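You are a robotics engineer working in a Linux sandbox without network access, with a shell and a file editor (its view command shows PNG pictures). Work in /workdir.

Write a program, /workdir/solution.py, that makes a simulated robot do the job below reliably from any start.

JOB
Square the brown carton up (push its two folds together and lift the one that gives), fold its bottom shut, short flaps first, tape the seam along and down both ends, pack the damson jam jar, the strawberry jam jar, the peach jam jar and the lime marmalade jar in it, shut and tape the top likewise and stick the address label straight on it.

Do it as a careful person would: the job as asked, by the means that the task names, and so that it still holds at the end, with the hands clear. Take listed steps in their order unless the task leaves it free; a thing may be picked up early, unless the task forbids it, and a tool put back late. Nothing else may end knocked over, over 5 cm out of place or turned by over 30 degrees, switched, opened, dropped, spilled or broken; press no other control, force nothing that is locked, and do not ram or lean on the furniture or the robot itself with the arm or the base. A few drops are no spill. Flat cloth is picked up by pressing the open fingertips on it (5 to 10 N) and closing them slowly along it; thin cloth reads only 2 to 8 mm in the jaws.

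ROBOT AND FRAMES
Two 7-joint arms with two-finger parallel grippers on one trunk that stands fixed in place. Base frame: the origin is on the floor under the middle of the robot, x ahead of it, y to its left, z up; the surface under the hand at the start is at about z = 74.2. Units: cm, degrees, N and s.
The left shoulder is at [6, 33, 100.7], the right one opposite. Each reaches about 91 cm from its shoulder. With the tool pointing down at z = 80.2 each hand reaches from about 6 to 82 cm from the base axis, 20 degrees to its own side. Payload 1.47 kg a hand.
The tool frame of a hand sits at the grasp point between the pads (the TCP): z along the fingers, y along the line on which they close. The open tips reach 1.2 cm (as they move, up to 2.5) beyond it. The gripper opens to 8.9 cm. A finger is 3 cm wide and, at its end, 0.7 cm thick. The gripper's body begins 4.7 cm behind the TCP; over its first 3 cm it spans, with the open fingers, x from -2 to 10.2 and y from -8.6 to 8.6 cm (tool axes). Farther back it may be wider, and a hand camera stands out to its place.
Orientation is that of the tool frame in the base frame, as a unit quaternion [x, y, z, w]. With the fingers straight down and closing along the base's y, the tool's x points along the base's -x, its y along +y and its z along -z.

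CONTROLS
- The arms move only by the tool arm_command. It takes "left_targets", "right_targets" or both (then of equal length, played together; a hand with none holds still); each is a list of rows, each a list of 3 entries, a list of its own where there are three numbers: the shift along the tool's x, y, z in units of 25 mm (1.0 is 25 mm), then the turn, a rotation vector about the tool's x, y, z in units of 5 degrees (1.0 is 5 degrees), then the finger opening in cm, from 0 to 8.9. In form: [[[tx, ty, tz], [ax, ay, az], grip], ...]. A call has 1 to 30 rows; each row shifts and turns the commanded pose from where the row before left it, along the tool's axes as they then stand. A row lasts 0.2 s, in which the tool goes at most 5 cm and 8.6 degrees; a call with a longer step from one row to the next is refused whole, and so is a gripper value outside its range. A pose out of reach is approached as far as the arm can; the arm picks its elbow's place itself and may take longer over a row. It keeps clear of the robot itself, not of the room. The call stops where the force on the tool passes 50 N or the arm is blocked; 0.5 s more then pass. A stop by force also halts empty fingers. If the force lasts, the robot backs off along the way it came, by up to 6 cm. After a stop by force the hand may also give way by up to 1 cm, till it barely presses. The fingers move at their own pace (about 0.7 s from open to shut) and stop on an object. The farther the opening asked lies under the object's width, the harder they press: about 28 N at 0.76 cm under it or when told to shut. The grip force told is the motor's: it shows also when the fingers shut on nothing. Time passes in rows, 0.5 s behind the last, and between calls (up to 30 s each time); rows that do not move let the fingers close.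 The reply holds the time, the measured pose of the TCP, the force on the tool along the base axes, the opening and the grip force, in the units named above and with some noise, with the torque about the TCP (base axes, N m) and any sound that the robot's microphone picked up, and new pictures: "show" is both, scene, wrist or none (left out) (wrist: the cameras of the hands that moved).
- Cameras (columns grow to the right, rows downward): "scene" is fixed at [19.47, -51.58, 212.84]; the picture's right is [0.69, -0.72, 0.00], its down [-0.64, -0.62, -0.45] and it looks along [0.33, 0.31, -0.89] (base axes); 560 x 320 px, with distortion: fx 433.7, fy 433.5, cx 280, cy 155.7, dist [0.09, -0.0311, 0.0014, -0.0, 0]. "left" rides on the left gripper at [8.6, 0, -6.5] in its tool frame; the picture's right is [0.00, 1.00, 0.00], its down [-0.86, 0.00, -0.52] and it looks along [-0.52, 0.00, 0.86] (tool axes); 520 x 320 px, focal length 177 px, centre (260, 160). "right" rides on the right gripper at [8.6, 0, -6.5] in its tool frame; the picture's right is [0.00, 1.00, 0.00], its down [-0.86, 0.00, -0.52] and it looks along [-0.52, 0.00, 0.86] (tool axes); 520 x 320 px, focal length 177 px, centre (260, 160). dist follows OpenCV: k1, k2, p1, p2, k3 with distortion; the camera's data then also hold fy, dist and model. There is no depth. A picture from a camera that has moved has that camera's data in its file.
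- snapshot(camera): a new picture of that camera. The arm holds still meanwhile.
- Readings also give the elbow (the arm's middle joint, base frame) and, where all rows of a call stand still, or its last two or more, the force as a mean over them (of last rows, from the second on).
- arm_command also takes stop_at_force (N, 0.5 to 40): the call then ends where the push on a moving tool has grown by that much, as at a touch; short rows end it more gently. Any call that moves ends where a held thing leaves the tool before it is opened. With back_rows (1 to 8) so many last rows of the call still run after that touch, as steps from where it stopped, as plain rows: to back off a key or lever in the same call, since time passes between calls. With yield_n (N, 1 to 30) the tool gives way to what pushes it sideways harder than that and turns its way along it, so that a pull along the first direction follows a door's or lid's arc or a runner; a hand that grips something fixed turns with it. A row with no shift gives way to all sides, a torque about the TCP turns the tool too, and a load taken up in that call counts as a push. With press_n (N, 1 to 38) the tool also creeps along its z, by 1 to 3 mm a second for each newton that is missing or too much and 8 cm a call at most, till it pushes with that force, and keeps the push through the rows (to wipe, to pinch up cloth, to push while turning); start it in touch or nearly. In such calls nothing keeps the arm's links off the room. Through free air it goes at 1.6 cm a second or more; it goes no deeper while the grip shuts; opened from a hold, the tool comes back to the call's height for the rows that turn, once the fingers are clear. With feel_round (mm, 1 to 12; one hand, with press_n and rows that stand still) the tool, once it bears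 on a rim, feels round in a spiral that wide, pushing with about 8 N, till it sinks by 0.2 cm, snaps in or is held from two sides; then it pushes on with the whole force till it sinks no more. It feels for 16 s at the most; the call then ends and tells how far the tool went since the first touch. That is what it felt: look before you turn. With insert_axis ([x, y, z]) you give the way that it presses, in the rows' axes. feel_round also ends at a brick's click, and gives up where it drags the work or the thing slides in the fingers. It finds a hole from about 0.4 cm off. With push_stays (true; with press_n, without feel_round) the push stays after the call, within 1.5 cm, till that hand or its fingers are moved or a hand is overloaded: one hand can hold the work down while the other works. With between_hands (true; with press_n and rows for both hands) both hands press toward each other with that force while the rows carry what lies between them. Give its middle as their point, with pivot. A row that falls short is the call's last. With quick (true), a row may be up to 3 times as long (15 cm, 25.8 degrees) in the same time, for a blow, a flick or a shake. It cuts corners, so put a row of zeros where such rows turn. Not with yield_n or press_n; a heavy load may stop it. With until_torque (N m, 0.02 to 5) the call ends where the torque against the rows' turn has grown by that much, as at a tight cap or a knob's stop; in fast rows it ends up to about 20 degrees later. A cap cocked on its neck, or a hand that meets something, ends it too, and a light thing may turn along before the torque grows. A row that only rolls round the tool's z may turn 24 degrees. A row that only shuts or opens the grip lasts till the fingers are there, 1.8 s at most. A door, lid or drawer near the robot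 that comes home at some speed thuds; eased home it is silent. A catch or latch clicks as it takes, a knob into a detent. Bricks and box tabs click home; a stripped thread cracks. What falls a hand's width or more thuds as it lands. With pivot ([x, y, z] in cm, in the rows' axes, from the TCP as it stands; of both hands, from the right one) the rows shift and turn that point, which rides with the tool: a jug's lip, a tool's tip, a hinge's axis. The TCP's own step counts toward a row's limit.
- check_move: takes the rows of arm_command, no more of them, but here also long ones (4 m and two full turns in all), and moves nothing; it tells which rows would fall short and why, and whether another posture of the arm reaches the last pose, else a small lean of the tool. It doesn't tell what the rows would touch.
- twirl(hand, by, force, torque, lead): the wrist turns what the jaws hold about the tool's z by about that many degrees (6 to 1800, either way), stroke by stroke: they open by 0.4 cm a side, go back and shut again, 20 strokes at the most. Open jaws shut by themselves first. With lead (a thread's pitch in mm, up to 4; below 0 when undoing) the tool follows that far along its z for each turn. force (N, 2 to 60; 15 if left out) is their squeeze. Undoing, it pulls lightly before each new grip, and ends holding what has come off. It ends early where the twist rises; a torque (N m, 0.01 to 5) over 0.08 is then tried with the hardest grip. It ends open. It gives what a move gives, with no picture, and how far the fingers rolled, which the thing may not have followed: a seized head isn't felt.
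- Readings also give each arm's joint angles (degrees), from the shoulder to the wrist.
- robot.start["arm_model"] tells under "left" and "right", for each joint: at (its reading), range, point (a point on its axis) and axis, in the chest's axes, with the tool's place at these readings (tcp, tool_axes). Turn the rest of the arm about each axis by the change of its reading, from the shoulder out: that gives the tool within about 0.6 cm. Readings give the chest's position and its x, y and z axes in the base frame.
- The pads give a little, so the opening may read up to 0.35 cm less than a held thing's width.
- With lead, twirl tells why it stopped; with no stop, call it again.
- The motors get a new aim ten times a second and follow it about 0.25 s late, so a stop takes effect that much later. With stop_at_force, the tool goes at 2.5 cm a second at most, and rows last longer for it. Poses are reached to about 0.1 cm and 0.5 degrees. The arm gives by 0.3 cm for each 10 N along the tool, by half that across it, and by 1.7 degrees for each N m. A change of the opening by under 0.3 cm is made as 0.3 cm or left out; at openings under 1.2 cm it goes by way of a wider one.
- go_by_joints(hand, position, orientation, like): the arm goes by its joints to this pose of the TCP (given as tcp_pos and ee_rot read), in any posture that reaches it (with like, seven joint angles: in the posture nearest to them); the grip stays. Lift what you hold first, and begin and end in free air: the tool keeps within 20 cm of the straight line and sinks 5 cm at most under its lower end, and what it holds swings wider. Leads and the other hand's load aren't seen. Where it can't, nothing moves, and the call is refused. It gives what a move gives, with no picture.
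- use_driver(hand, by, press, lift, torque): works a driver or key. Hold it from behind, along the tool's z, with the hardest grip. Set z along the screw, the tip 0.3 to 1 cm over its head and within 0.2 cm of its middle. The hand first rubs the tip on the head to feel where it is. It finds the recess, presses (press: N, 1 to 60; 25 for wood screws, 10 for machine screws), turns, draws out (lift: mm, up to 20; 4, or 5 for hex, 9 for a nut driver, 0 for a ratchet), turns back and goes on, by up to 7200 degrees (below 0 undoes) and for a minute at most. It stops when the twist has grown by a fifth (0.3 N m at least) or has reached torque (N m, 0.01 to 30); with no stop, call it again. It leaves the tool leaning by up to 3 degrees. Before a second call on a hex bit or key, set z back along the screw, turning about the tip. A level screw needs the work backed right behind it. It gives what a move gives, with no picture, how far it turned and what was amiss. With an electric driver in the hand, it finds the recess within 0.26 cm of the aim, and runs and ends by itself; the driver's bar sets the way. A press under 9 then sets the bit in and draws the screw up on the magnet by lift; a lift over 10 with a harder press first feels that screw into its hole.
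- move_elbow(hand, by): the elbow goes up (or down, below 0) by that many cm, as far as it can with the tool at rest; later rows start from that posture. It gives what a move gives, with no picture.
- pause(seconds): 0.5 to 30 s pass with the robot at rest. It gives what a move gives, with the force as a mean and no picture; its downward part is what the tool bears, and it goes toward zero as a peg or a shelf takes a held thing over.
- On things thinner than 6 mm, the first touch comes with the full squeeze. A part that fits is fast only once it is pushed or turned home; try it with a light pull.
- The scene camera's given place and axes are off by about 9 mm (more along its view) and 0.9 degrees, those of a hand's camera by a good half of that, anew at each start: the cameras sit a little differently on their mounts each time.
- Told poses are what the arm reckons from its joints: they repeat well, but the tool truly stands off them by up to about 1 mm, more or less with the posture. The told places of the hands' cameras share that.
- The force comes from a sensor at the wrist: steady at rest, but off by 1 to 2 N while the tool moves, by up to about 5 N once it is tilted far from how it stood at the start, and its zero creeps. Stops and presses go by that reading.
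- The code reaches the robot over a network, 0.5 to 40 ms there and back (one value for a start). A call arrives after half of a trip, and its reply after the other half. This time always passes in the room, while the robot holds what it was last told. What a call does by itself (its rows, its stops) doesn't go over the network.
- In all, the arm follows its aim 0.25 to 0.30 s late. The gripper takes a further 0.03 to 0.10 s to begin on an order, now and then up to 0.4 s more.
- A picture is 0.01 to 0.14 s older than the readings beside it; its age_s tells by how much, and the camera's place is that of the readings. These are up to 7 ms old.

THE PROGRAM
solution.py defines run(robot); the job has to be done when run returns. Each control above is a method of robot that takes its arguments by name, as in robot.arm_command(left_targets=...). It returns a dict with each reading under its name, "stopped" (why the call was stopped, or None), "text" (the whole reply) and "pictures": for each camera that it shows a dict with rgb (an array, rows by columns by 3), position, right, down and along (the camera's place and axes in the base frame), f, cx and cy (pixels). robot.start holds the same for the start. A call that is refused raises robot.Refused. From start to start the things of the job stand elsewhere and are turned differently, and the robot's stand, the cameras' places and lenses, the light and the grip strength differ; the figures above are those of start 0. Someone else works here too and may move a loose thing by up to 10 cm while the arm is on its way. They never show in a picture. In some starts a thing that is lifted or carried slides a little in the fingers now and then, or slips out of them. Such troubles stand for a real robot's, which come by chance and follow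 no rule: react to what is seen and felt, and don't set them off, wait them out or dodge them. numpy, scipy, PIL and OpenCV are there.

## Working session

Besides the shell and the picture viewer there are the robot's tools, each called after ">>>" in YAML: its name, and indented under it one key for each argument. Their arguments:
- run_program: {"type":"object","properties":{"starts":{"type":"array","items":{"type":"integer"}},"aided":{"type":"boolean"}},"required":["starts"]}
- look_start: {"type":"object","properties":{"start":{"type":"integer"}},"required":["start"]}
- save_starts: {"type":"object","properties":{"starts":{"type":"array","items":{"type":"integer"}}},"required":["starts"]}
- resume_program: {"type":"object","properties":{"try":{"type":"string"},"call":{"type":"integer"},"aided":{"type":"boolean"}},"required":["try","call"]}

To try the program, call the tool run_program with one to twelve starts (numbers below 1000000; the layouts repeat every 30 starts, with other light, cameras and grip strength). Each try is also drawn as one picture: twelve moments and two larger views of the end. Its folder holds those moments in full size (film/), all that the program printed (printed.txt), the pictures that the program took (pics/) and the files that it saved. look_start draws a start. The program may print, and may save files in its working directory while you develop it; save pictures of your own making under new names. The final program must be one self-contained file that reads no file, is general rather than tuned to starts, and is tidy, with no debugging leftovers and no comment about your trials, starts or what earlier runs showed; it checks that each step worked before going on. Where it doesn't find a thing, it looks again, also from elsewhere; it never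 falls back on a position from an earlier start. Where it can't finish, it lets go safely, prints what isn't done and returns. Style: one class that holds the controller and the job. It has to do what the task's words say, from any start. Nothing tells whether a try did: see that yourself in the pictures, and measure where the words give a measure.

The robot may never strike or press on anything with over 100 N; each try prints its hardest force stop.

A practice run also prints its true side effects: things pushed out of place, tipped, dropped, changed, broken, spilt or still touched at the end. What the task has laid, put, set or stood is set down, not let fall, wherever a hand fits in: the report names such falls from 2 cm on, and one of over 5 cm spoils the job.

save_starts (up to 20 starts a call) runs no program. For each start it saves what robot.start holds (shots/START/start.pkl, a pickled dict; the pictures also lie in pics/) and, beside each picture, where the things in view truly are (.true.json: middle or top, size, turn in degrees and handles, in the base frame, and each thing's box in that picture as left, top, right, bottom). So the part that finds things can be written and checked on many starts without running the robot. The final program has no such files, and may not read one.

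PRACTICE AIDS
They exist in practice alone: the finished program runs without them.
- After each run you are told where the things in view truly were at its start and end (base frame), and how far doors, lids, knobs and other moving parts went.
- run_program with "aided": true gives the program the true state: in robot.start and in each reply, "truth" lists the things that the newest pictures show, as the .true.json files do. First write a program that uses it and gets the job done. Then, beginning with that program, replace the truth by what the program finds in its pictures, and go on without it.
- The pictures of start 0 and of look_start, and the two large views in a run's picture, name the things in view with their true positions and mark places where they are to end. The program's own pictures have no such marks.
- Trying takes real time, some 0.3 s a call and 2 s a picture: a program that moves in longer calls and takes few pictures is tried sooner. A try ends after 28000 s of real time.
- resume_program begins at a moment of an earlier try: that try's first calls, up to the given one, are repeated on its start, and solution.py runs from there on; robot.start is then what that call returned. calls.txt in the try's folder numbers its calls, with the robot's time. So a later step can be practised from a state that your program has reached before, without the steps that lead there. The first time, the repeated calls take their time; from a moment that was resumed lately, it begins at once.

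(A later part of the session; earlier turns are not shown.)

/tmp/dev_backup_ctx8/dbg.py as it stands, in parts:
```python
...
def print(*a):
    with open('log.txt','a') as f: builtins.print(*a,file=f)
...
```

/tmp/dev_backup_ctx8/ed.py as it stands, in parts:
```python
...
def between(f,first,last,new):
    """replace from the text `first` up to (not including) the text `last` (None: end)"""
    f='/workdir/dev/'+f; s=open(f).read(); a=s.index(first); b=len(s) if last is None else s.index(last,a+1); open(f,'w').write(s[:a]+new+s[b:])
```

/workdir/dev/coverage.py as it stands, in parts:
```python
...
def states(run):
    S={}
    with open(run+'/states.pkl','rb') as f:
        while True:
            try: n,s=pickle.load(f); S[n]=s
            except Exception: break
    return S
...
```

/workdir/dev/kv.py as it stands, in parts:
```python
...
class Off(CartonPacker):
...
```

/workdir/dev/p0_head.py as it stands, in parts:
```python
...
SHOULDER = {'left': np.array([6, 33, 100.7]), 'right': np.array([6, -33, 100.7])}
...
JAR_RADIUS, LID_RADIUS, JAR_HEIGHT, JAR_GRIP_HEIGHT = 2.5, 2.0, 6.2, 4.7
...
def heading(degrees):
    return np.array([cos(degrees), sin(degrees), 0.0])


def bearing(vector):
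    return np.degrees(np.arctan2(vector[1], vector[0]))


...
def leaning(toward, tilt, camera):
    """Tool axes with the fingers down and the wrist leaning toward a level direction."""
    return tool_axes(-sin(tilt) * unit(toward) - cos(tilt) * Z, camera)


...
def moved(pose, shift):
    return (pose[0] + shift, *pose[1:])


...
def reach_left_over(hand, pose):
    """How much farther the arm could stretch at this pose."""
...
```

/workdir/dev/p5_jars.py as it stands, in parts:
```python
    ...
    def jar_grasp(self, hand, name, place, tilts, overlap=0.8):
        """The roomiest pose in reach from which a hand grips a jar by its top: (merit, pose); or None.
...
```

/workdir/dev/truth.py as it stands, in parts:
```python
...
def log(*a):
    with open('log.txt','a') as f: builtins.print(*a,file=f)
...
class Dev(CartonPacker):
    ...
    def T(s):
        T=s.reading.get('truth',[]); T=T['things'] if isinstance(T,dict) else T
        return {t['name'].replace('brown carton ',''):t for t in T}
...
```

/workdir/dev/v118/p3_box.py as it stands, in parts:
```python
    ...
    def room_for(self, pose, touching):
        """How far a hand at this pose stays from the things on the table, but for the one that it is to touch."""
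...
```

```bash
cd /workdir && python3 - <<'E'
exec(open('dev/ed.py').read())
between('p5_jars.py','''        The outlines of the hand and of the things are generous''','''    def search_table''','''        The outlines of the hand and of the things are generous, so they may overlap a little. Once the fingers
        have met something, the room on their way in counts too, and they may take the jar off its middle.
        """
        found, ahead = [], bearing(place - SHOULDER[hand])
        asides, backs = ((0, -0.9, 0.9), (0, 2, 3.5)) if self.tried_grasps else ((0,), (0,))
        for tilt, turn, aside in itertools.product(tilts, range(-90, 91, 15), asides):
            toward = heading(ahead + turn)
            pose = place + aside * toward + (JAR_GRIP_HEIGHT - JAR_HEIGHT / 2) * Z, leaning(-toward, tilt, toward), 7.2
            if min(reach_left_over(hand, pose), reach_left_over(hand, moved(pose, 12 * Z))) > 2.5:
                room = min(self.room_for(moved(pose, -back * pose[1][:, 2]), name) for back in backs)
                failed = sum(np.trace(pose[1].T @ axes) > 2.8 for axes in self.tried_grasps)
                if room - 0.4 * failed > -overlap:
                    merit = min(room, 2.5) + 2 * min(room, 0.8) - abs(turn) / 100 - tilt / 60
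                    found.append((merit - 1.5 * failed - 1.2 * abs(aside), pose))
        return max(found, key=lambda one: one[0], default=None)

''')
E
cat > /tmp/h.py <<'E'
exec(open('/workdir/dev/kv.py').read())
import time
def load(f):
    out=[]
    with open(f,'rb') as h:
        while True:
            try: out.append(pickle.load(h))
            except Exception: return out
for d in sorted(glob.glob('/workdir/runs/120_*')):
    S=dict(load(d+'/states.pkl'))
    for l in open(d+'/log.txt'):
        m=re.match(r'(\d+) fit fallen (.* jar) ',l)
        if not m: continue
        n,name=int(m[1]),m[2]; o=Off(); o.__dict__.update(S[n])
        if name not in o.jars: print('not in jars'); continue
        k=sorted(glob.glob(d+'/k*.pkl'),key=lambda f:abs(int(re.search(r'/k(\d+)',f).group(1))-n+2))[0]; T=pickle.load(open(k,'rb'))['truth']
        tilt=22 if len(o.packed)<2 else 0; t0=time.time(); g=None
        for overlap in (-0.2,0.8,2):
            for hand,tilts in (('right',[tilt]),('left',(0,20,35,48))):
                if g is None:
                    g=o.jar_grasp(hand,name,o.jars[name],tilts,overlap); ch=hand,overlap
        p,R,_=g[1]; aside=np.linalg.norm((p-o.jars[name])[:2]); p=p+np.r_[(np.array(T[name]['centre'])-o.jars[name])[:2],0]
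        est=min(o.room_for(moved(g[1],-b*R[:,2]),name) for b in(0,2,3.5))
        o.jars={q:np.array(T[q]['centre']) for q in o.jars if q in T}
        print(d[-4:],n,name[:4],len(o.tried_grasps),ch,'tilt %.0f close %.0f aside %.1f est %.2f true %.2f  %.1fs'%(np.degrees(np.arccos(-R[2,2])),bearing(R[:,1]),aside,est,min(o.room_for((p-b*R[:,2],R,7.2),name) for b in np.arange(0,5,.5)),time.time()-t0))
E
python3 /tmp/h.py; sed -n '/^5[12][0-9] \|^53[0-3] /p' runs/120_start1010/log.txt | cut -c1-200 | tail -14
```

```text
1010 373 dams 1 ('left', -0.2) tilt 0 close -103 aside 0.9 est 0.21 true 0.23  0.3s
1010 470 stra 1 ('left', 0.8) tilt 48 close -121 aside 0.9 est -0.72 true -0.91  0.3s
1010 492 stra 2 ('left', 0.8) tilt 48 close -121 aside 0.9 est -0.65 true -0.86  0.4s
1013 375 dams 1 ('left', -0.2) tilt 0 close -31 aside 0.9 est 0.42 true 0.35  0.3s
1013 473 stra 1 ('left', 0.8) tilt 0 close -148 aside 0.9 est 0.16 true 0.24  0.6s
1013 496 stra 2 ('left', 0.8) tilt 0 close -148 aside 0.9 est 0.18 true 0.24  0.6s
1013 519 stra 3 ('left', 0.8) tilt 0 close -148 aside 0.9 est 0.17 true 0.24  0.6s
1013 542 stra 4 ('left', 0.8) tilt 0 close -148 aside 0.9 est 0.18 true 0.24  0.6s
1013 578 peac 6 ('left', -0.2) tilt 0 close -23 aside 0.0 est 2.57 true 2.47  0.2s
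1014 441 stra 1 ('right', 0.8) tilt 22 close -27 aside 0.9 est -0.61 true -0.85  0.3s
1015 372 dams 2 ('left', -0.2) tilt 0 close -128 aside 0.9 est 0.33 true 0.41  0.3s
1015 470 stra 1 ('right', 0.8) tilt 22 close -140 aside 0.0 est -0.37 true -0.48  0.3s
1015 493 stra 2 ('right', 0.8) tilt 22 close -50 aside 0.9 est -0.25 true -0.19  0.2s
1017 441 stra 1 ('left', -0.2) tilt 0 close -17 aside 0.9 est 0.23 true 0.31  0.2s
1019 375 dams 1 ('left', -0.2) tilt 0 close -31 aside 0.9 est 0.69 true 0.62  0.2s
1019 473 stra 1 ('right', 0.8) tilt 22 close -103 aside 0.9 est -0.17 true -0.20  0.3s
1020 364 dams 1 ('left', -0.2) tilt 0 close -110 aside 0.9 est 0.46 true 0.56  0.2s
1020 400 dams 1 ('left', -0.2) tilt 48 close -130 aside 0.0 est 3.11 true 3.13  0.2s
1020 498 stra 2 ('right', 0.8) tilt 22 close -123 aside 0.9 est 0.59 true 0.49  0.2s
1021 368 dams 1 ('left', -0.2) tilt 0 close -72 aside 0.9 est 0.57 true 0.39  0.2s
518 jar down L[-65.6,23.5,31.5] F[-0.7,0.6,0.2] w8.9 [-8,-28,0,118,0,90,-8] R[3.1,3.8,4.4] F[-0.4,-1.8,-1.3] w5.0 [-4,23,10,115,0,16,-40]
519 TROUBLE a jar did not get down to its place L[-65.6,23.5,31.5] F[-0.7,0.6,0.2] w8.9 [-8,-28,0,118,0,90,-8] R[3.1,3.8,4.4] F[-0.4,-1.8,-1.3] w5.0 [-4,23,10,115,0,16,-40]
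524 carton fit upright [ 63.62 -28.47 -38.05  -1.31   0.58 -32.43 -27.  ] 0.93
524 lid damson jam jar [-4.6  3.6] 0.75
524 lid lime marmalade jar [-11.  -8.] 0.0
524 lid peach jam jar [-2.4  1.8] 0.08
525 over carton L[-59.9,35.0,31.5] F[-0.3,0.5,0.2] w8.9 [-7,-29,1,119,0,90,-6] R[0.4,3.9,17.2] F[-1.0,-0.3,-3.1] w5.0 [-6,8,11,112,11,35,-57]
526 jar down L[-59.9,35.0,31.5] F[-0.4,0.6,0.4] w8.9 [-7,-29,1,119,0,90,-6] R[4.3,3.6,-1.3] F[-1.0,-0.2,-1.6] w5.0 [-8,32,12,112,13,13,-65]
533 carton fit upright [ 63.67 -28.78 -36.55  -0.33   0.51 -32.31 -26.97] 0.93
533 lid damson jam jar [-4.6  3.8] 0.74
533 lid lime marmalade jar [3.2 4.6] 0.0
533 lid strawberry jam jar [4.6 2.8] 0.85
533 lid peach jam jar [3.  1.4] 0.38
533 PACKED strawberry jam jar
```

```bash
cd /workdir && ls dev && cat dev/final.py && sed -n 1,400p dev/p5_jars.py
```

```text
b.sh
before_tidy
cal.py
cardbench.py
cardfit.py
colours.py
core.py
coverage.py
dbg.py
dry.py
dryjob.py
ed.py
f.sh
final.py
final_072.py
final_088.py
final_094.py
final_097.py
final_112.py
final_118.py
fitik.py
flap.py
fpbench.py
goj.py
gun.py
gunbench.py
ikfit.py
ikscan.py
j.py
jarbench.py
jumps.py
kin.py
kv.py
l.sh
last.py
levels.pkl
levels.py
lidbench.py
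lidhsv.py
limits.py
lyb2.py
lybench.py
lybench0.py
lyfeas.py
m.sh
mats.pkl
mont.py
old
p0_head.py
p0_shapes.py
p1_motion.py
p2_vision.py
p3_box.py
p4_tape.py
p5_jars.py
p6_label.py
p7_run.py
packpics.py
passes.py
r.sh
refit.py
s.sh
sagbench.py
sagtrue.py
scout.py
shots.py
sim.py
study.py
study10.py
study11.py
study12.py
study13.py
study14.py
study15.py
study16.py
study17.py
study18.py
study19.py
study2.py
study3.py
study4.py
study5.py
study6.py
study7.py
study8.py
study9.py
t.sh
tapebench.py
tilt.py
truth.py
v112
v118
verify.py
vis.py
wall.py
whitebench.py
whites.pkl
whites.py
x1.py
x2.py
x3.py
x4.py
x5.py
x6.py
# the finished program: the parts without their marks
import glob,re
s=''.join(open(f).read() for f in sorted(glob.glob('/workdir/dev/p[0-9]_*.py')))
s=s.replace("\n    def mark(self, tag, *values):\n        pass\n","")
s=re.sub(r"(?m)^ *self\.mark\(.*\n","",s)
s=s.rstrip()+"\n\n\ndef run(robot):\n    CartonPacker(robot).do_job()\n"
s=re.sub(r"\n\n\n+(?=    )","\n\n",s); s=re.sub(r"\n{4,}","\n\n\n",s); s=re.sub(r"(?<=\S)\n(    # -----)",r"\n\n\1",s)
assert 'mark' not in s
open('/workdir/solution.py','w').write(s); compile(s,'solution.py','exec'); print(len(s.split('\n')),'lines')

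    # ---------------------------------------------------------------- jars

    def jar_grasp(self, hand, name, place, tilts, overlap=0.8):
        """The roomiest pose in reach from which a hand grips a jar by its top: (merit, pose); or None.

        The outlines of the hand and of the things are generous, so they may overlap a little. Once the fingers
        have met something, the room on their way in counts too, and they may take the jar off its middle.
        """
        found, ahead = [], bearing(place - SHOULDER[hand])
        asides, backs = ((0, -0.9, 0.9), (0, 2, 3.5)) if self.tried_grasps else ((0,), (0,))
        for tilt, turn, aside in itertools.product(tilts, range(-90, 91, 15), asides):
            toward = heading(ahead + turn)
            pose = place + aside * toward + (JAR_GRIP_HEIGHT - JAR_HEIGHT / 2) * Z, leaning(-toward, tilt, toward), 7.2
            if min(reach_left_over(hand, pose), reach_left_over(hand, moved(pose, 12 * Z))) > 2.5:
                room = min(self.room_for(moved(pose, -back * pose[1][:, 2]), name) for back in backs)
                failed = sum(np.trace(pose[1].T @ axes) > 2.8 for axes in self.tried_grasps)
                if room - 0.4 * failed > -overlap:
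                    merit = min(room, 2.5) + 2 * min(room, 0.8) - abs(turn) / 100 - tilt / 60
                    found.append((merit - 1.5 * failed - 1.2 * abs(aside), pose))
        return max(found, key=lambda one: one[0], default=None)

    def search_table(self, names, fallen_too=False):
        """Look over the table from one place after another, till these jars are found. Gives those that are not."""
        for hand, ahead, left, back in (('left', -6, 34, 8), ('left', 4, 40, 16), ('right', -6, 14, 8),
                                        ('left', -8, 26, 20), ('right', -4, -22, 8)):
            if set(names) - set(self.jars):
                view = self.look(hand, self.mat + [ahead, left, 0], [-back, 0, 38])
                self.note_jars(view)
                for name in set(names) - set(self.jars) if fallen_too else ():
                    fallen = self.fit_fallen_jar(view, name)
                    if fallen:
                        self.jars[name] = fallen[0]
                self.rest(hand)
        return [name for name in names if name not in self.jars]

    def find_jars(self, names, fallen_too=False):
        for name in self.search_table(names, fallen_too):
            raise Trouble(f'the {name} is not to be seen on the table')

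    def sight_jar(self, hand, name):
        """Look where a jar is now, from where the hand is or else from nearby. Gives how far it has moved."""
        before = self.jars.pop(name)
        self.note_jars(self.view(hand))
        for offset in ([-15, 0, 26], [-8, 10, 33], [-8, -10, 33]):
            if name not in self.jars:
                self.rise(hand, 97)
                self.note_jars(self.look(hand, before, offset))
        self.need(name in self.jars, f'the {name} is not where it was')
        return self.jars[name] - before

    def under_label(self, place):
        """Whether a jar stands partly under the end of the label that overhangs its feeder."""
        if not self.label:
            return False
        return all(abs((place - self.label[0]) @ turned(Z, self.label[1]))[:2] < LABEL_HALF_SIZE[:2] + JAR_RADIUS)

    def make_way(self, hand, pose):
        """Move the left hand aside, if it is the right one that is to go to a pose near it."""
        if hand == 'right' and pose[0][1] + 30 > self.pose('left')[0][1]:
            self.shift('left', (pose[0][1] + 31 - self.pose('left')[0][1]) * Y)

    def lift_jar(self, hand, name, pose, axis):
        """Go the last way to a pose, grip the jar whose lid is toward `axis`, and lift it over the others."""
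        place = self.jars.pop(name)
        self.need(self.move(**{hand: pose}, stop_at_force=6), f'the fingers came down on the {name}')
        self.tried_grasps = []
        self.need(3.5 < self.grip(hand, 0) < 5.5, f'the fingers missed the {name}')
        self.mark('jar gripped')
        self.held, self.taken_at = (hand, name), pose
        self.held_aside = np.linalg.norm((place - pose[0])[:2]) > 0.4
        self.held_tilt = bearing([-axis @ pose[1][:, 2], axis @ pose[1][:, 0]])
        self.lifted.add(name)
        if self.under_label(place):
            self.shift(hand, 0.3 * Z - 3.5 * heading(self.label[1]), step=1)
        self.shift(hand, 9.5 * Z, step=3)

    def take_jar(self, hand, name, tilts, overlap=0.8):
        """Pick up a standing jar by its top. Tells whether the jar was within reach."""
        for _ in range(5):
            grasp = self.jar_grasp(hand, name, self.jars[name], tilts, overlap)
            if grasp is None:
                return False
            pose, fingers = grasp[1], grasp[1][1][:, 2]
            self.tried_grasps.append(pose[1])
            self.make_way(hand, pose)
            self.rise(hand, 99)
            self.move(**{hand: [self.raised(hand, moved(pose, -10 * fingers), 99), moved(pose, -10 * fingers)]})
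            off = self.sight_jar(hand, name)
            if np.linalg.norm(off) < 1.5:
                break
            self.tried_grasps.pop()
        pose = moved(pose, off)
        self.move(**{hand: [moved(pose, -10 * fingers), moved(pose, -4.5 * fingers)]})
        self.lift_jar(hand, name, pose, Z)
        return True

    def take_fallen_jar(self, name, place, yaw):
        """Pick up a jar that lies on its side, across its body and so that it can be stood up."""
        found, lid = [], heading(yaw)
        for hand, (camera, lean, ease) in itertools.product(HANDS, FALLEN_GRASPS):
            pose = place + 0.8 * lid + 0.3 * Z, leaning(lid, lean, camera * lid), 6.6
            twist = abs((bearing(camera * lid) - bearing(place - SHOULDER[hand]) + 180) % 360 - 180)
            spare = min(reach_left_over(hand, moved(pose, height * Z)) for height in (0, 12))
            room = min(self.room_for(moved(pose, height * Z), name) for height in (0, 4, 8))
            if twist < 135 and spare > 2.5 and room > -2:
                failed = sum(np.trace(pose[1].T @ axes) > 2.98 for axes in self.tried_grasps)
                found.append((2 * min(room, 0.8) + ease - twist / 200 - 2 * failed, hand, pose))
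        self.need(found, f'the {name} lies where no hand gets at it')
        _, hand, pose = max(found, key=lambda one: one[0])
        self.mark('fallen grasp', hand, turn_vector(pose[1] @ DOWN), *[np.round(f[0], 1) for f in found])
        self.tried_grasps.append(pose[1])
        self.make_way(hand, pose)
        self.move(**{hand: [self.raised(hand, pose, 99), moved(pose, 12 * Z), moved(pose, 5.5 * Z)]})
        self.lift_jar(hand, name, pose, turned(Z, yaw) @ turned(Y, FALLEN_TILT) @ Z)
        self.rise(hand, 99)

    def recover_jar(self, name):
        """Look whether a jar is in the carton or on the table, and pick it up if it has fallen over."""
        self.look_into_carton()
        if name in self.packed or self.held:
            return
        self.rest('right')
        self.find_jars([name], fallen_too=True)
        hand = 'left' if self.jars[name][1] > 0 else 'right'
        view = self.look(hand, self.jars.pop(name), 27 * Z)
        self.rest(hand)
        fallen = self.fit_fallen_jar(view, name)
        if fallen:
            self.jars[name] = fallen[0]
            self.take_fallen_jar(name, *fallen)
        else:
            self.note_jars(view)

    def set_jar_down(self, hand, pose, way_in):
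        """Lower the jar along a direction till it stands, let it go, and draw the hand out the same way.

        A jar that has slid in the fingers lands early; a second touch tells that from a mere jolt.
        """
        for _ in range(2):
            landed = not self.move(**{hand: (pose[0] + 1.5 * way_in, pose[1])}, stop_at_force=4)
            early = self.pose(hand)[0][2] - pose[0][2]
            self.mark('jar down')
            if early < 1:
                break
        self.need(landed and early < 4, 'a jar did not get down to its place')
        self.held = None
        self.grip(hand, self.opening(hand) + 1.2)
        self.shift(hand, -9 * way_in, step=2)

    def hand_on(self, name, tilt):
        """Stand the jar that a hand holds where the right hand can take it at a tilt.

        The hand tilts only as far as it keeps clear of the table; a jar that then leans a little settles on its base.
        """
        found, hand = [], self.held[0]
        for x, y in itertools.product(range(-12, 4, 3), range(13, 42, 3)):
            place = self.mat + [x, y, JAR_HEIGHT / 2]
            if all(np.linalg.norm(place - there) > 7.5 for there in self.jars.values()):
                put = self.jar_grasp(hand, name, place, [np.clip(self.held_tilt, -22, 68)])
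                take = put and self.jar_grasp('right', name, place, [tilt])
                if take:
                    on_edge = abs(y - MAT_HALF_SIZE[1]) < 2.6
                    found.append((min(put[0], take[0]) + 0.02 * x - 2 * on_edge, put[1], place))
        self.need(found, f'there is no free place for the {name} that both hands reach')
        _, pose, place = max(found, key=lambda one: one[0])
        self.make_way(hand, pose)
        self.move(**{hand: self.raised(hand, pose[:2], self.pose(hand)[0][2])}, step=3.5, turn=6)
        self.move(**{hand: moved(pose[:2], 4.5 * Z)})
        self.set_jar_down(hand, pose, -Z)
        self.jars[name] = place
        self.rest(hand)

    def pack_jar(self, name):
        """Stand a jar at a free place in the carton. The hand leans inward so that its links pass the short flap."""
        def room(slot):
            return min([6] + [np.linalg.norm(slot[:2] - other) for other in self.packed.values()])

        if name in self.packed:
            return
        s, t, tilt = max(np.array(JAR_SLOTS), key=room)
        for overlap in (-0.2, 0.8, 2) if self.tried_grasps else (0.8, 2):
            if not self.held:
                self.find_jars([name])
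                if not self.take_jar('right', name, [tilt], overlap):
                    self.rest('right')
                    self.take_jar('left', name, (0, 20, 35, 48), overlap)
        if self.held and (self.carries('left') or self.held_aside or abs(self.held_tilt - tilt) > 5):
            self.hand_on(name, tilt)
            self.take_jar('right', name, [tilt])
        self.jars.pop(name, None)
        self.need(self.held, f'the {name} is out of reach')
        lean = turned(self.v, -12 * np.sign(s))
        pose = self.at(s, t, JAR_GRIP_HEIGHT + 0.2 - SHORT_HINGE), lean @ leaning(-self.v, tilt, self.v)
        way_in = -lean @ Z
        lifted = self.raised('right', self.pose('right'), 99)
        self.move(right=[lifted, (pose[0] - 19 * way_in, pose[1])], step=3.5, turn=6)
        self.mark('over carton')
        self.set_jar_down('right', pose, way_in)
        self.shift('right', 10 * Z)
        self.rest('left')
        self.look_into_carton()
        if name not in self.packed:
            self.need(self.search_table([name]), f'the {name} still stands on the table')
            self.packed[name] = np.array([s, t])
```

```bash
cd /workdir && sed -i 's/for overlap in (-0.2, 0.8, 2) if self.tried_grasps else (0.8, 2):/for overlap in (-0.2, 0.3, 0.8, 2) if self.tried_grasps else (0.8, 2):/' dev/p5_jars.py && python3 dev/final.py && grep -n '.\{121,\}' solution.py; cp solution.py dev/final_121.py; mkdir -p dev/v121 && cp dev/p[0-9]_*.py dev/v121/; python3 -m pyflakes solution.py 2>&1 | head; diff dev/final_118.py solution.py
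```

```text
1827 lines
python3.13: No module named pyflakes
47c47
< GUN_GRIP, GUN_ROLLER, GUN_ROLL = np.array([-5.2, -1.74, 0.25]), np.array([14.1, -5.0, 0]), np.array([4.1, 0.95, 0])
---
> GUN_GRIP, GUN_ROLLER, GUN_ROLL = np.array([-5.2, -1.74, 0.25]), np.array([14.1, -5, 0.5]), np.array([4.1, 0.95, 0])
203c203
<     parts = [((-1.5, 1.5), (opening / 2 + 0.7,), (tip,)),
---
>     parts = [((-1.5, 0, 1.5), (opening / 2 + 0.7,), (tip,)),
356c356
<         self.held = self.held_tilt = self.taken_at = self.mat = self.label = None
---
>         self.held = self.held_tilt = self.held_aside = self.taken_at = self.mat = self.label = None
772c772
<     def fit_jar(self, view, name):
---
>     def fit_jar(self, view, name, least=0.7):
790c790
<         return np.r_[values, TABLE_TOP + JAR_HEIGHT / 2] if agreement > 0.7 else None
---
>         return np.r_[values, TABLE_TOP + JAR_HEIGHT / 2] if agreement > least else None
795c795
<         Only a view from straight above tells it surely from an upright one.
---
>         Only a view from straight above tells it surely from an upright one, whose outline then fits clearly better.
812c812,814
<         return (np.r_[values[:2], TABLE_TOP + JAR_HEIGHT / 2], values[2]) if agreement > 0.55 else None
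---
>         if agreement < 0.55 or self.fit_jar(view, name, max(agreement + 0.11, 0.7)) is not None:
>             return None
>         return np.r_[values[:2], TABLE_TOP + JAR_HEIGHT / 2], values[2]
1397c1399,1400
<         The outlines of the hand and of the things are generous, so they may overlap a little.
---
>         The outlines of the hand and of the things are generous, so they may overlap a little. Once the fingers
>         have met something, the room on their way in counts too, and they may take the jar off its middle.
1400c1403,1404
<         for tilt, turn in itertools.product(tilts, range(-90, 91, 15)):
---
>         asides, backs = ((0, -0.9, 0.9), (0, 2, 3.5)) if self.tried_grasps else ((0,), (0,))
>         for tilt, turn, aside in itertools.product(tilts, range(-90, 91, 15), asides):
1402c1406
<             pose = place + (JAR_GRIP_HEIGHT - JAR_HEIGHT / 2) * Z, leaning(-toward, tilt, toward), 7.2
---
>             pose = place + aside * toward + (JAR_GRIP_HEIGHT - JAR_HEIGHT / 2) * Z, leaning(-toward, tilt, toward), 7.2
1404c1408
<                 room = self.room_for(pose, name)
---
>                 room = min(self.room_for(moved(pose, -back * pose[1][:, 2]), name) for back in backs)
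1406,1408c1410,1412
<                 if room > -overlap:
<                     merit = min(room, 2.5) + 2 * min(room, 0.8) - abs(turn) / 100 - tilt / 60 - 1.5 * failed
<                     found.append((merit, pose))
---
>                 if room - 0.4 * failed > -overlap:
>                     merit = min(room, 2.5) + 2 * min(room, 0.8) - abs(turn) / 100 - tilt / 60
>                     found.append((merit - 1.5 * failed - 1.2 * abs(aside), pose))
1457a1462
>         self.held_aside = np.linalg.norm((place - pose[0])[:2]) > 0.4
1566c1571
<         for overlap in (0.8, 2):
---
>         for overlap in (-0.2, 0.3, 0.8, 2) if self.tried_grasps else (0.8, 2):
1572c1577
<         if self.held and (self.carries('left') or abs(self.held_tilt - tilt) > 5):
---
>         if self.held and (self.carries('left') or self.held_aside or abs(self.held_tilt - tilt) > 5):
```

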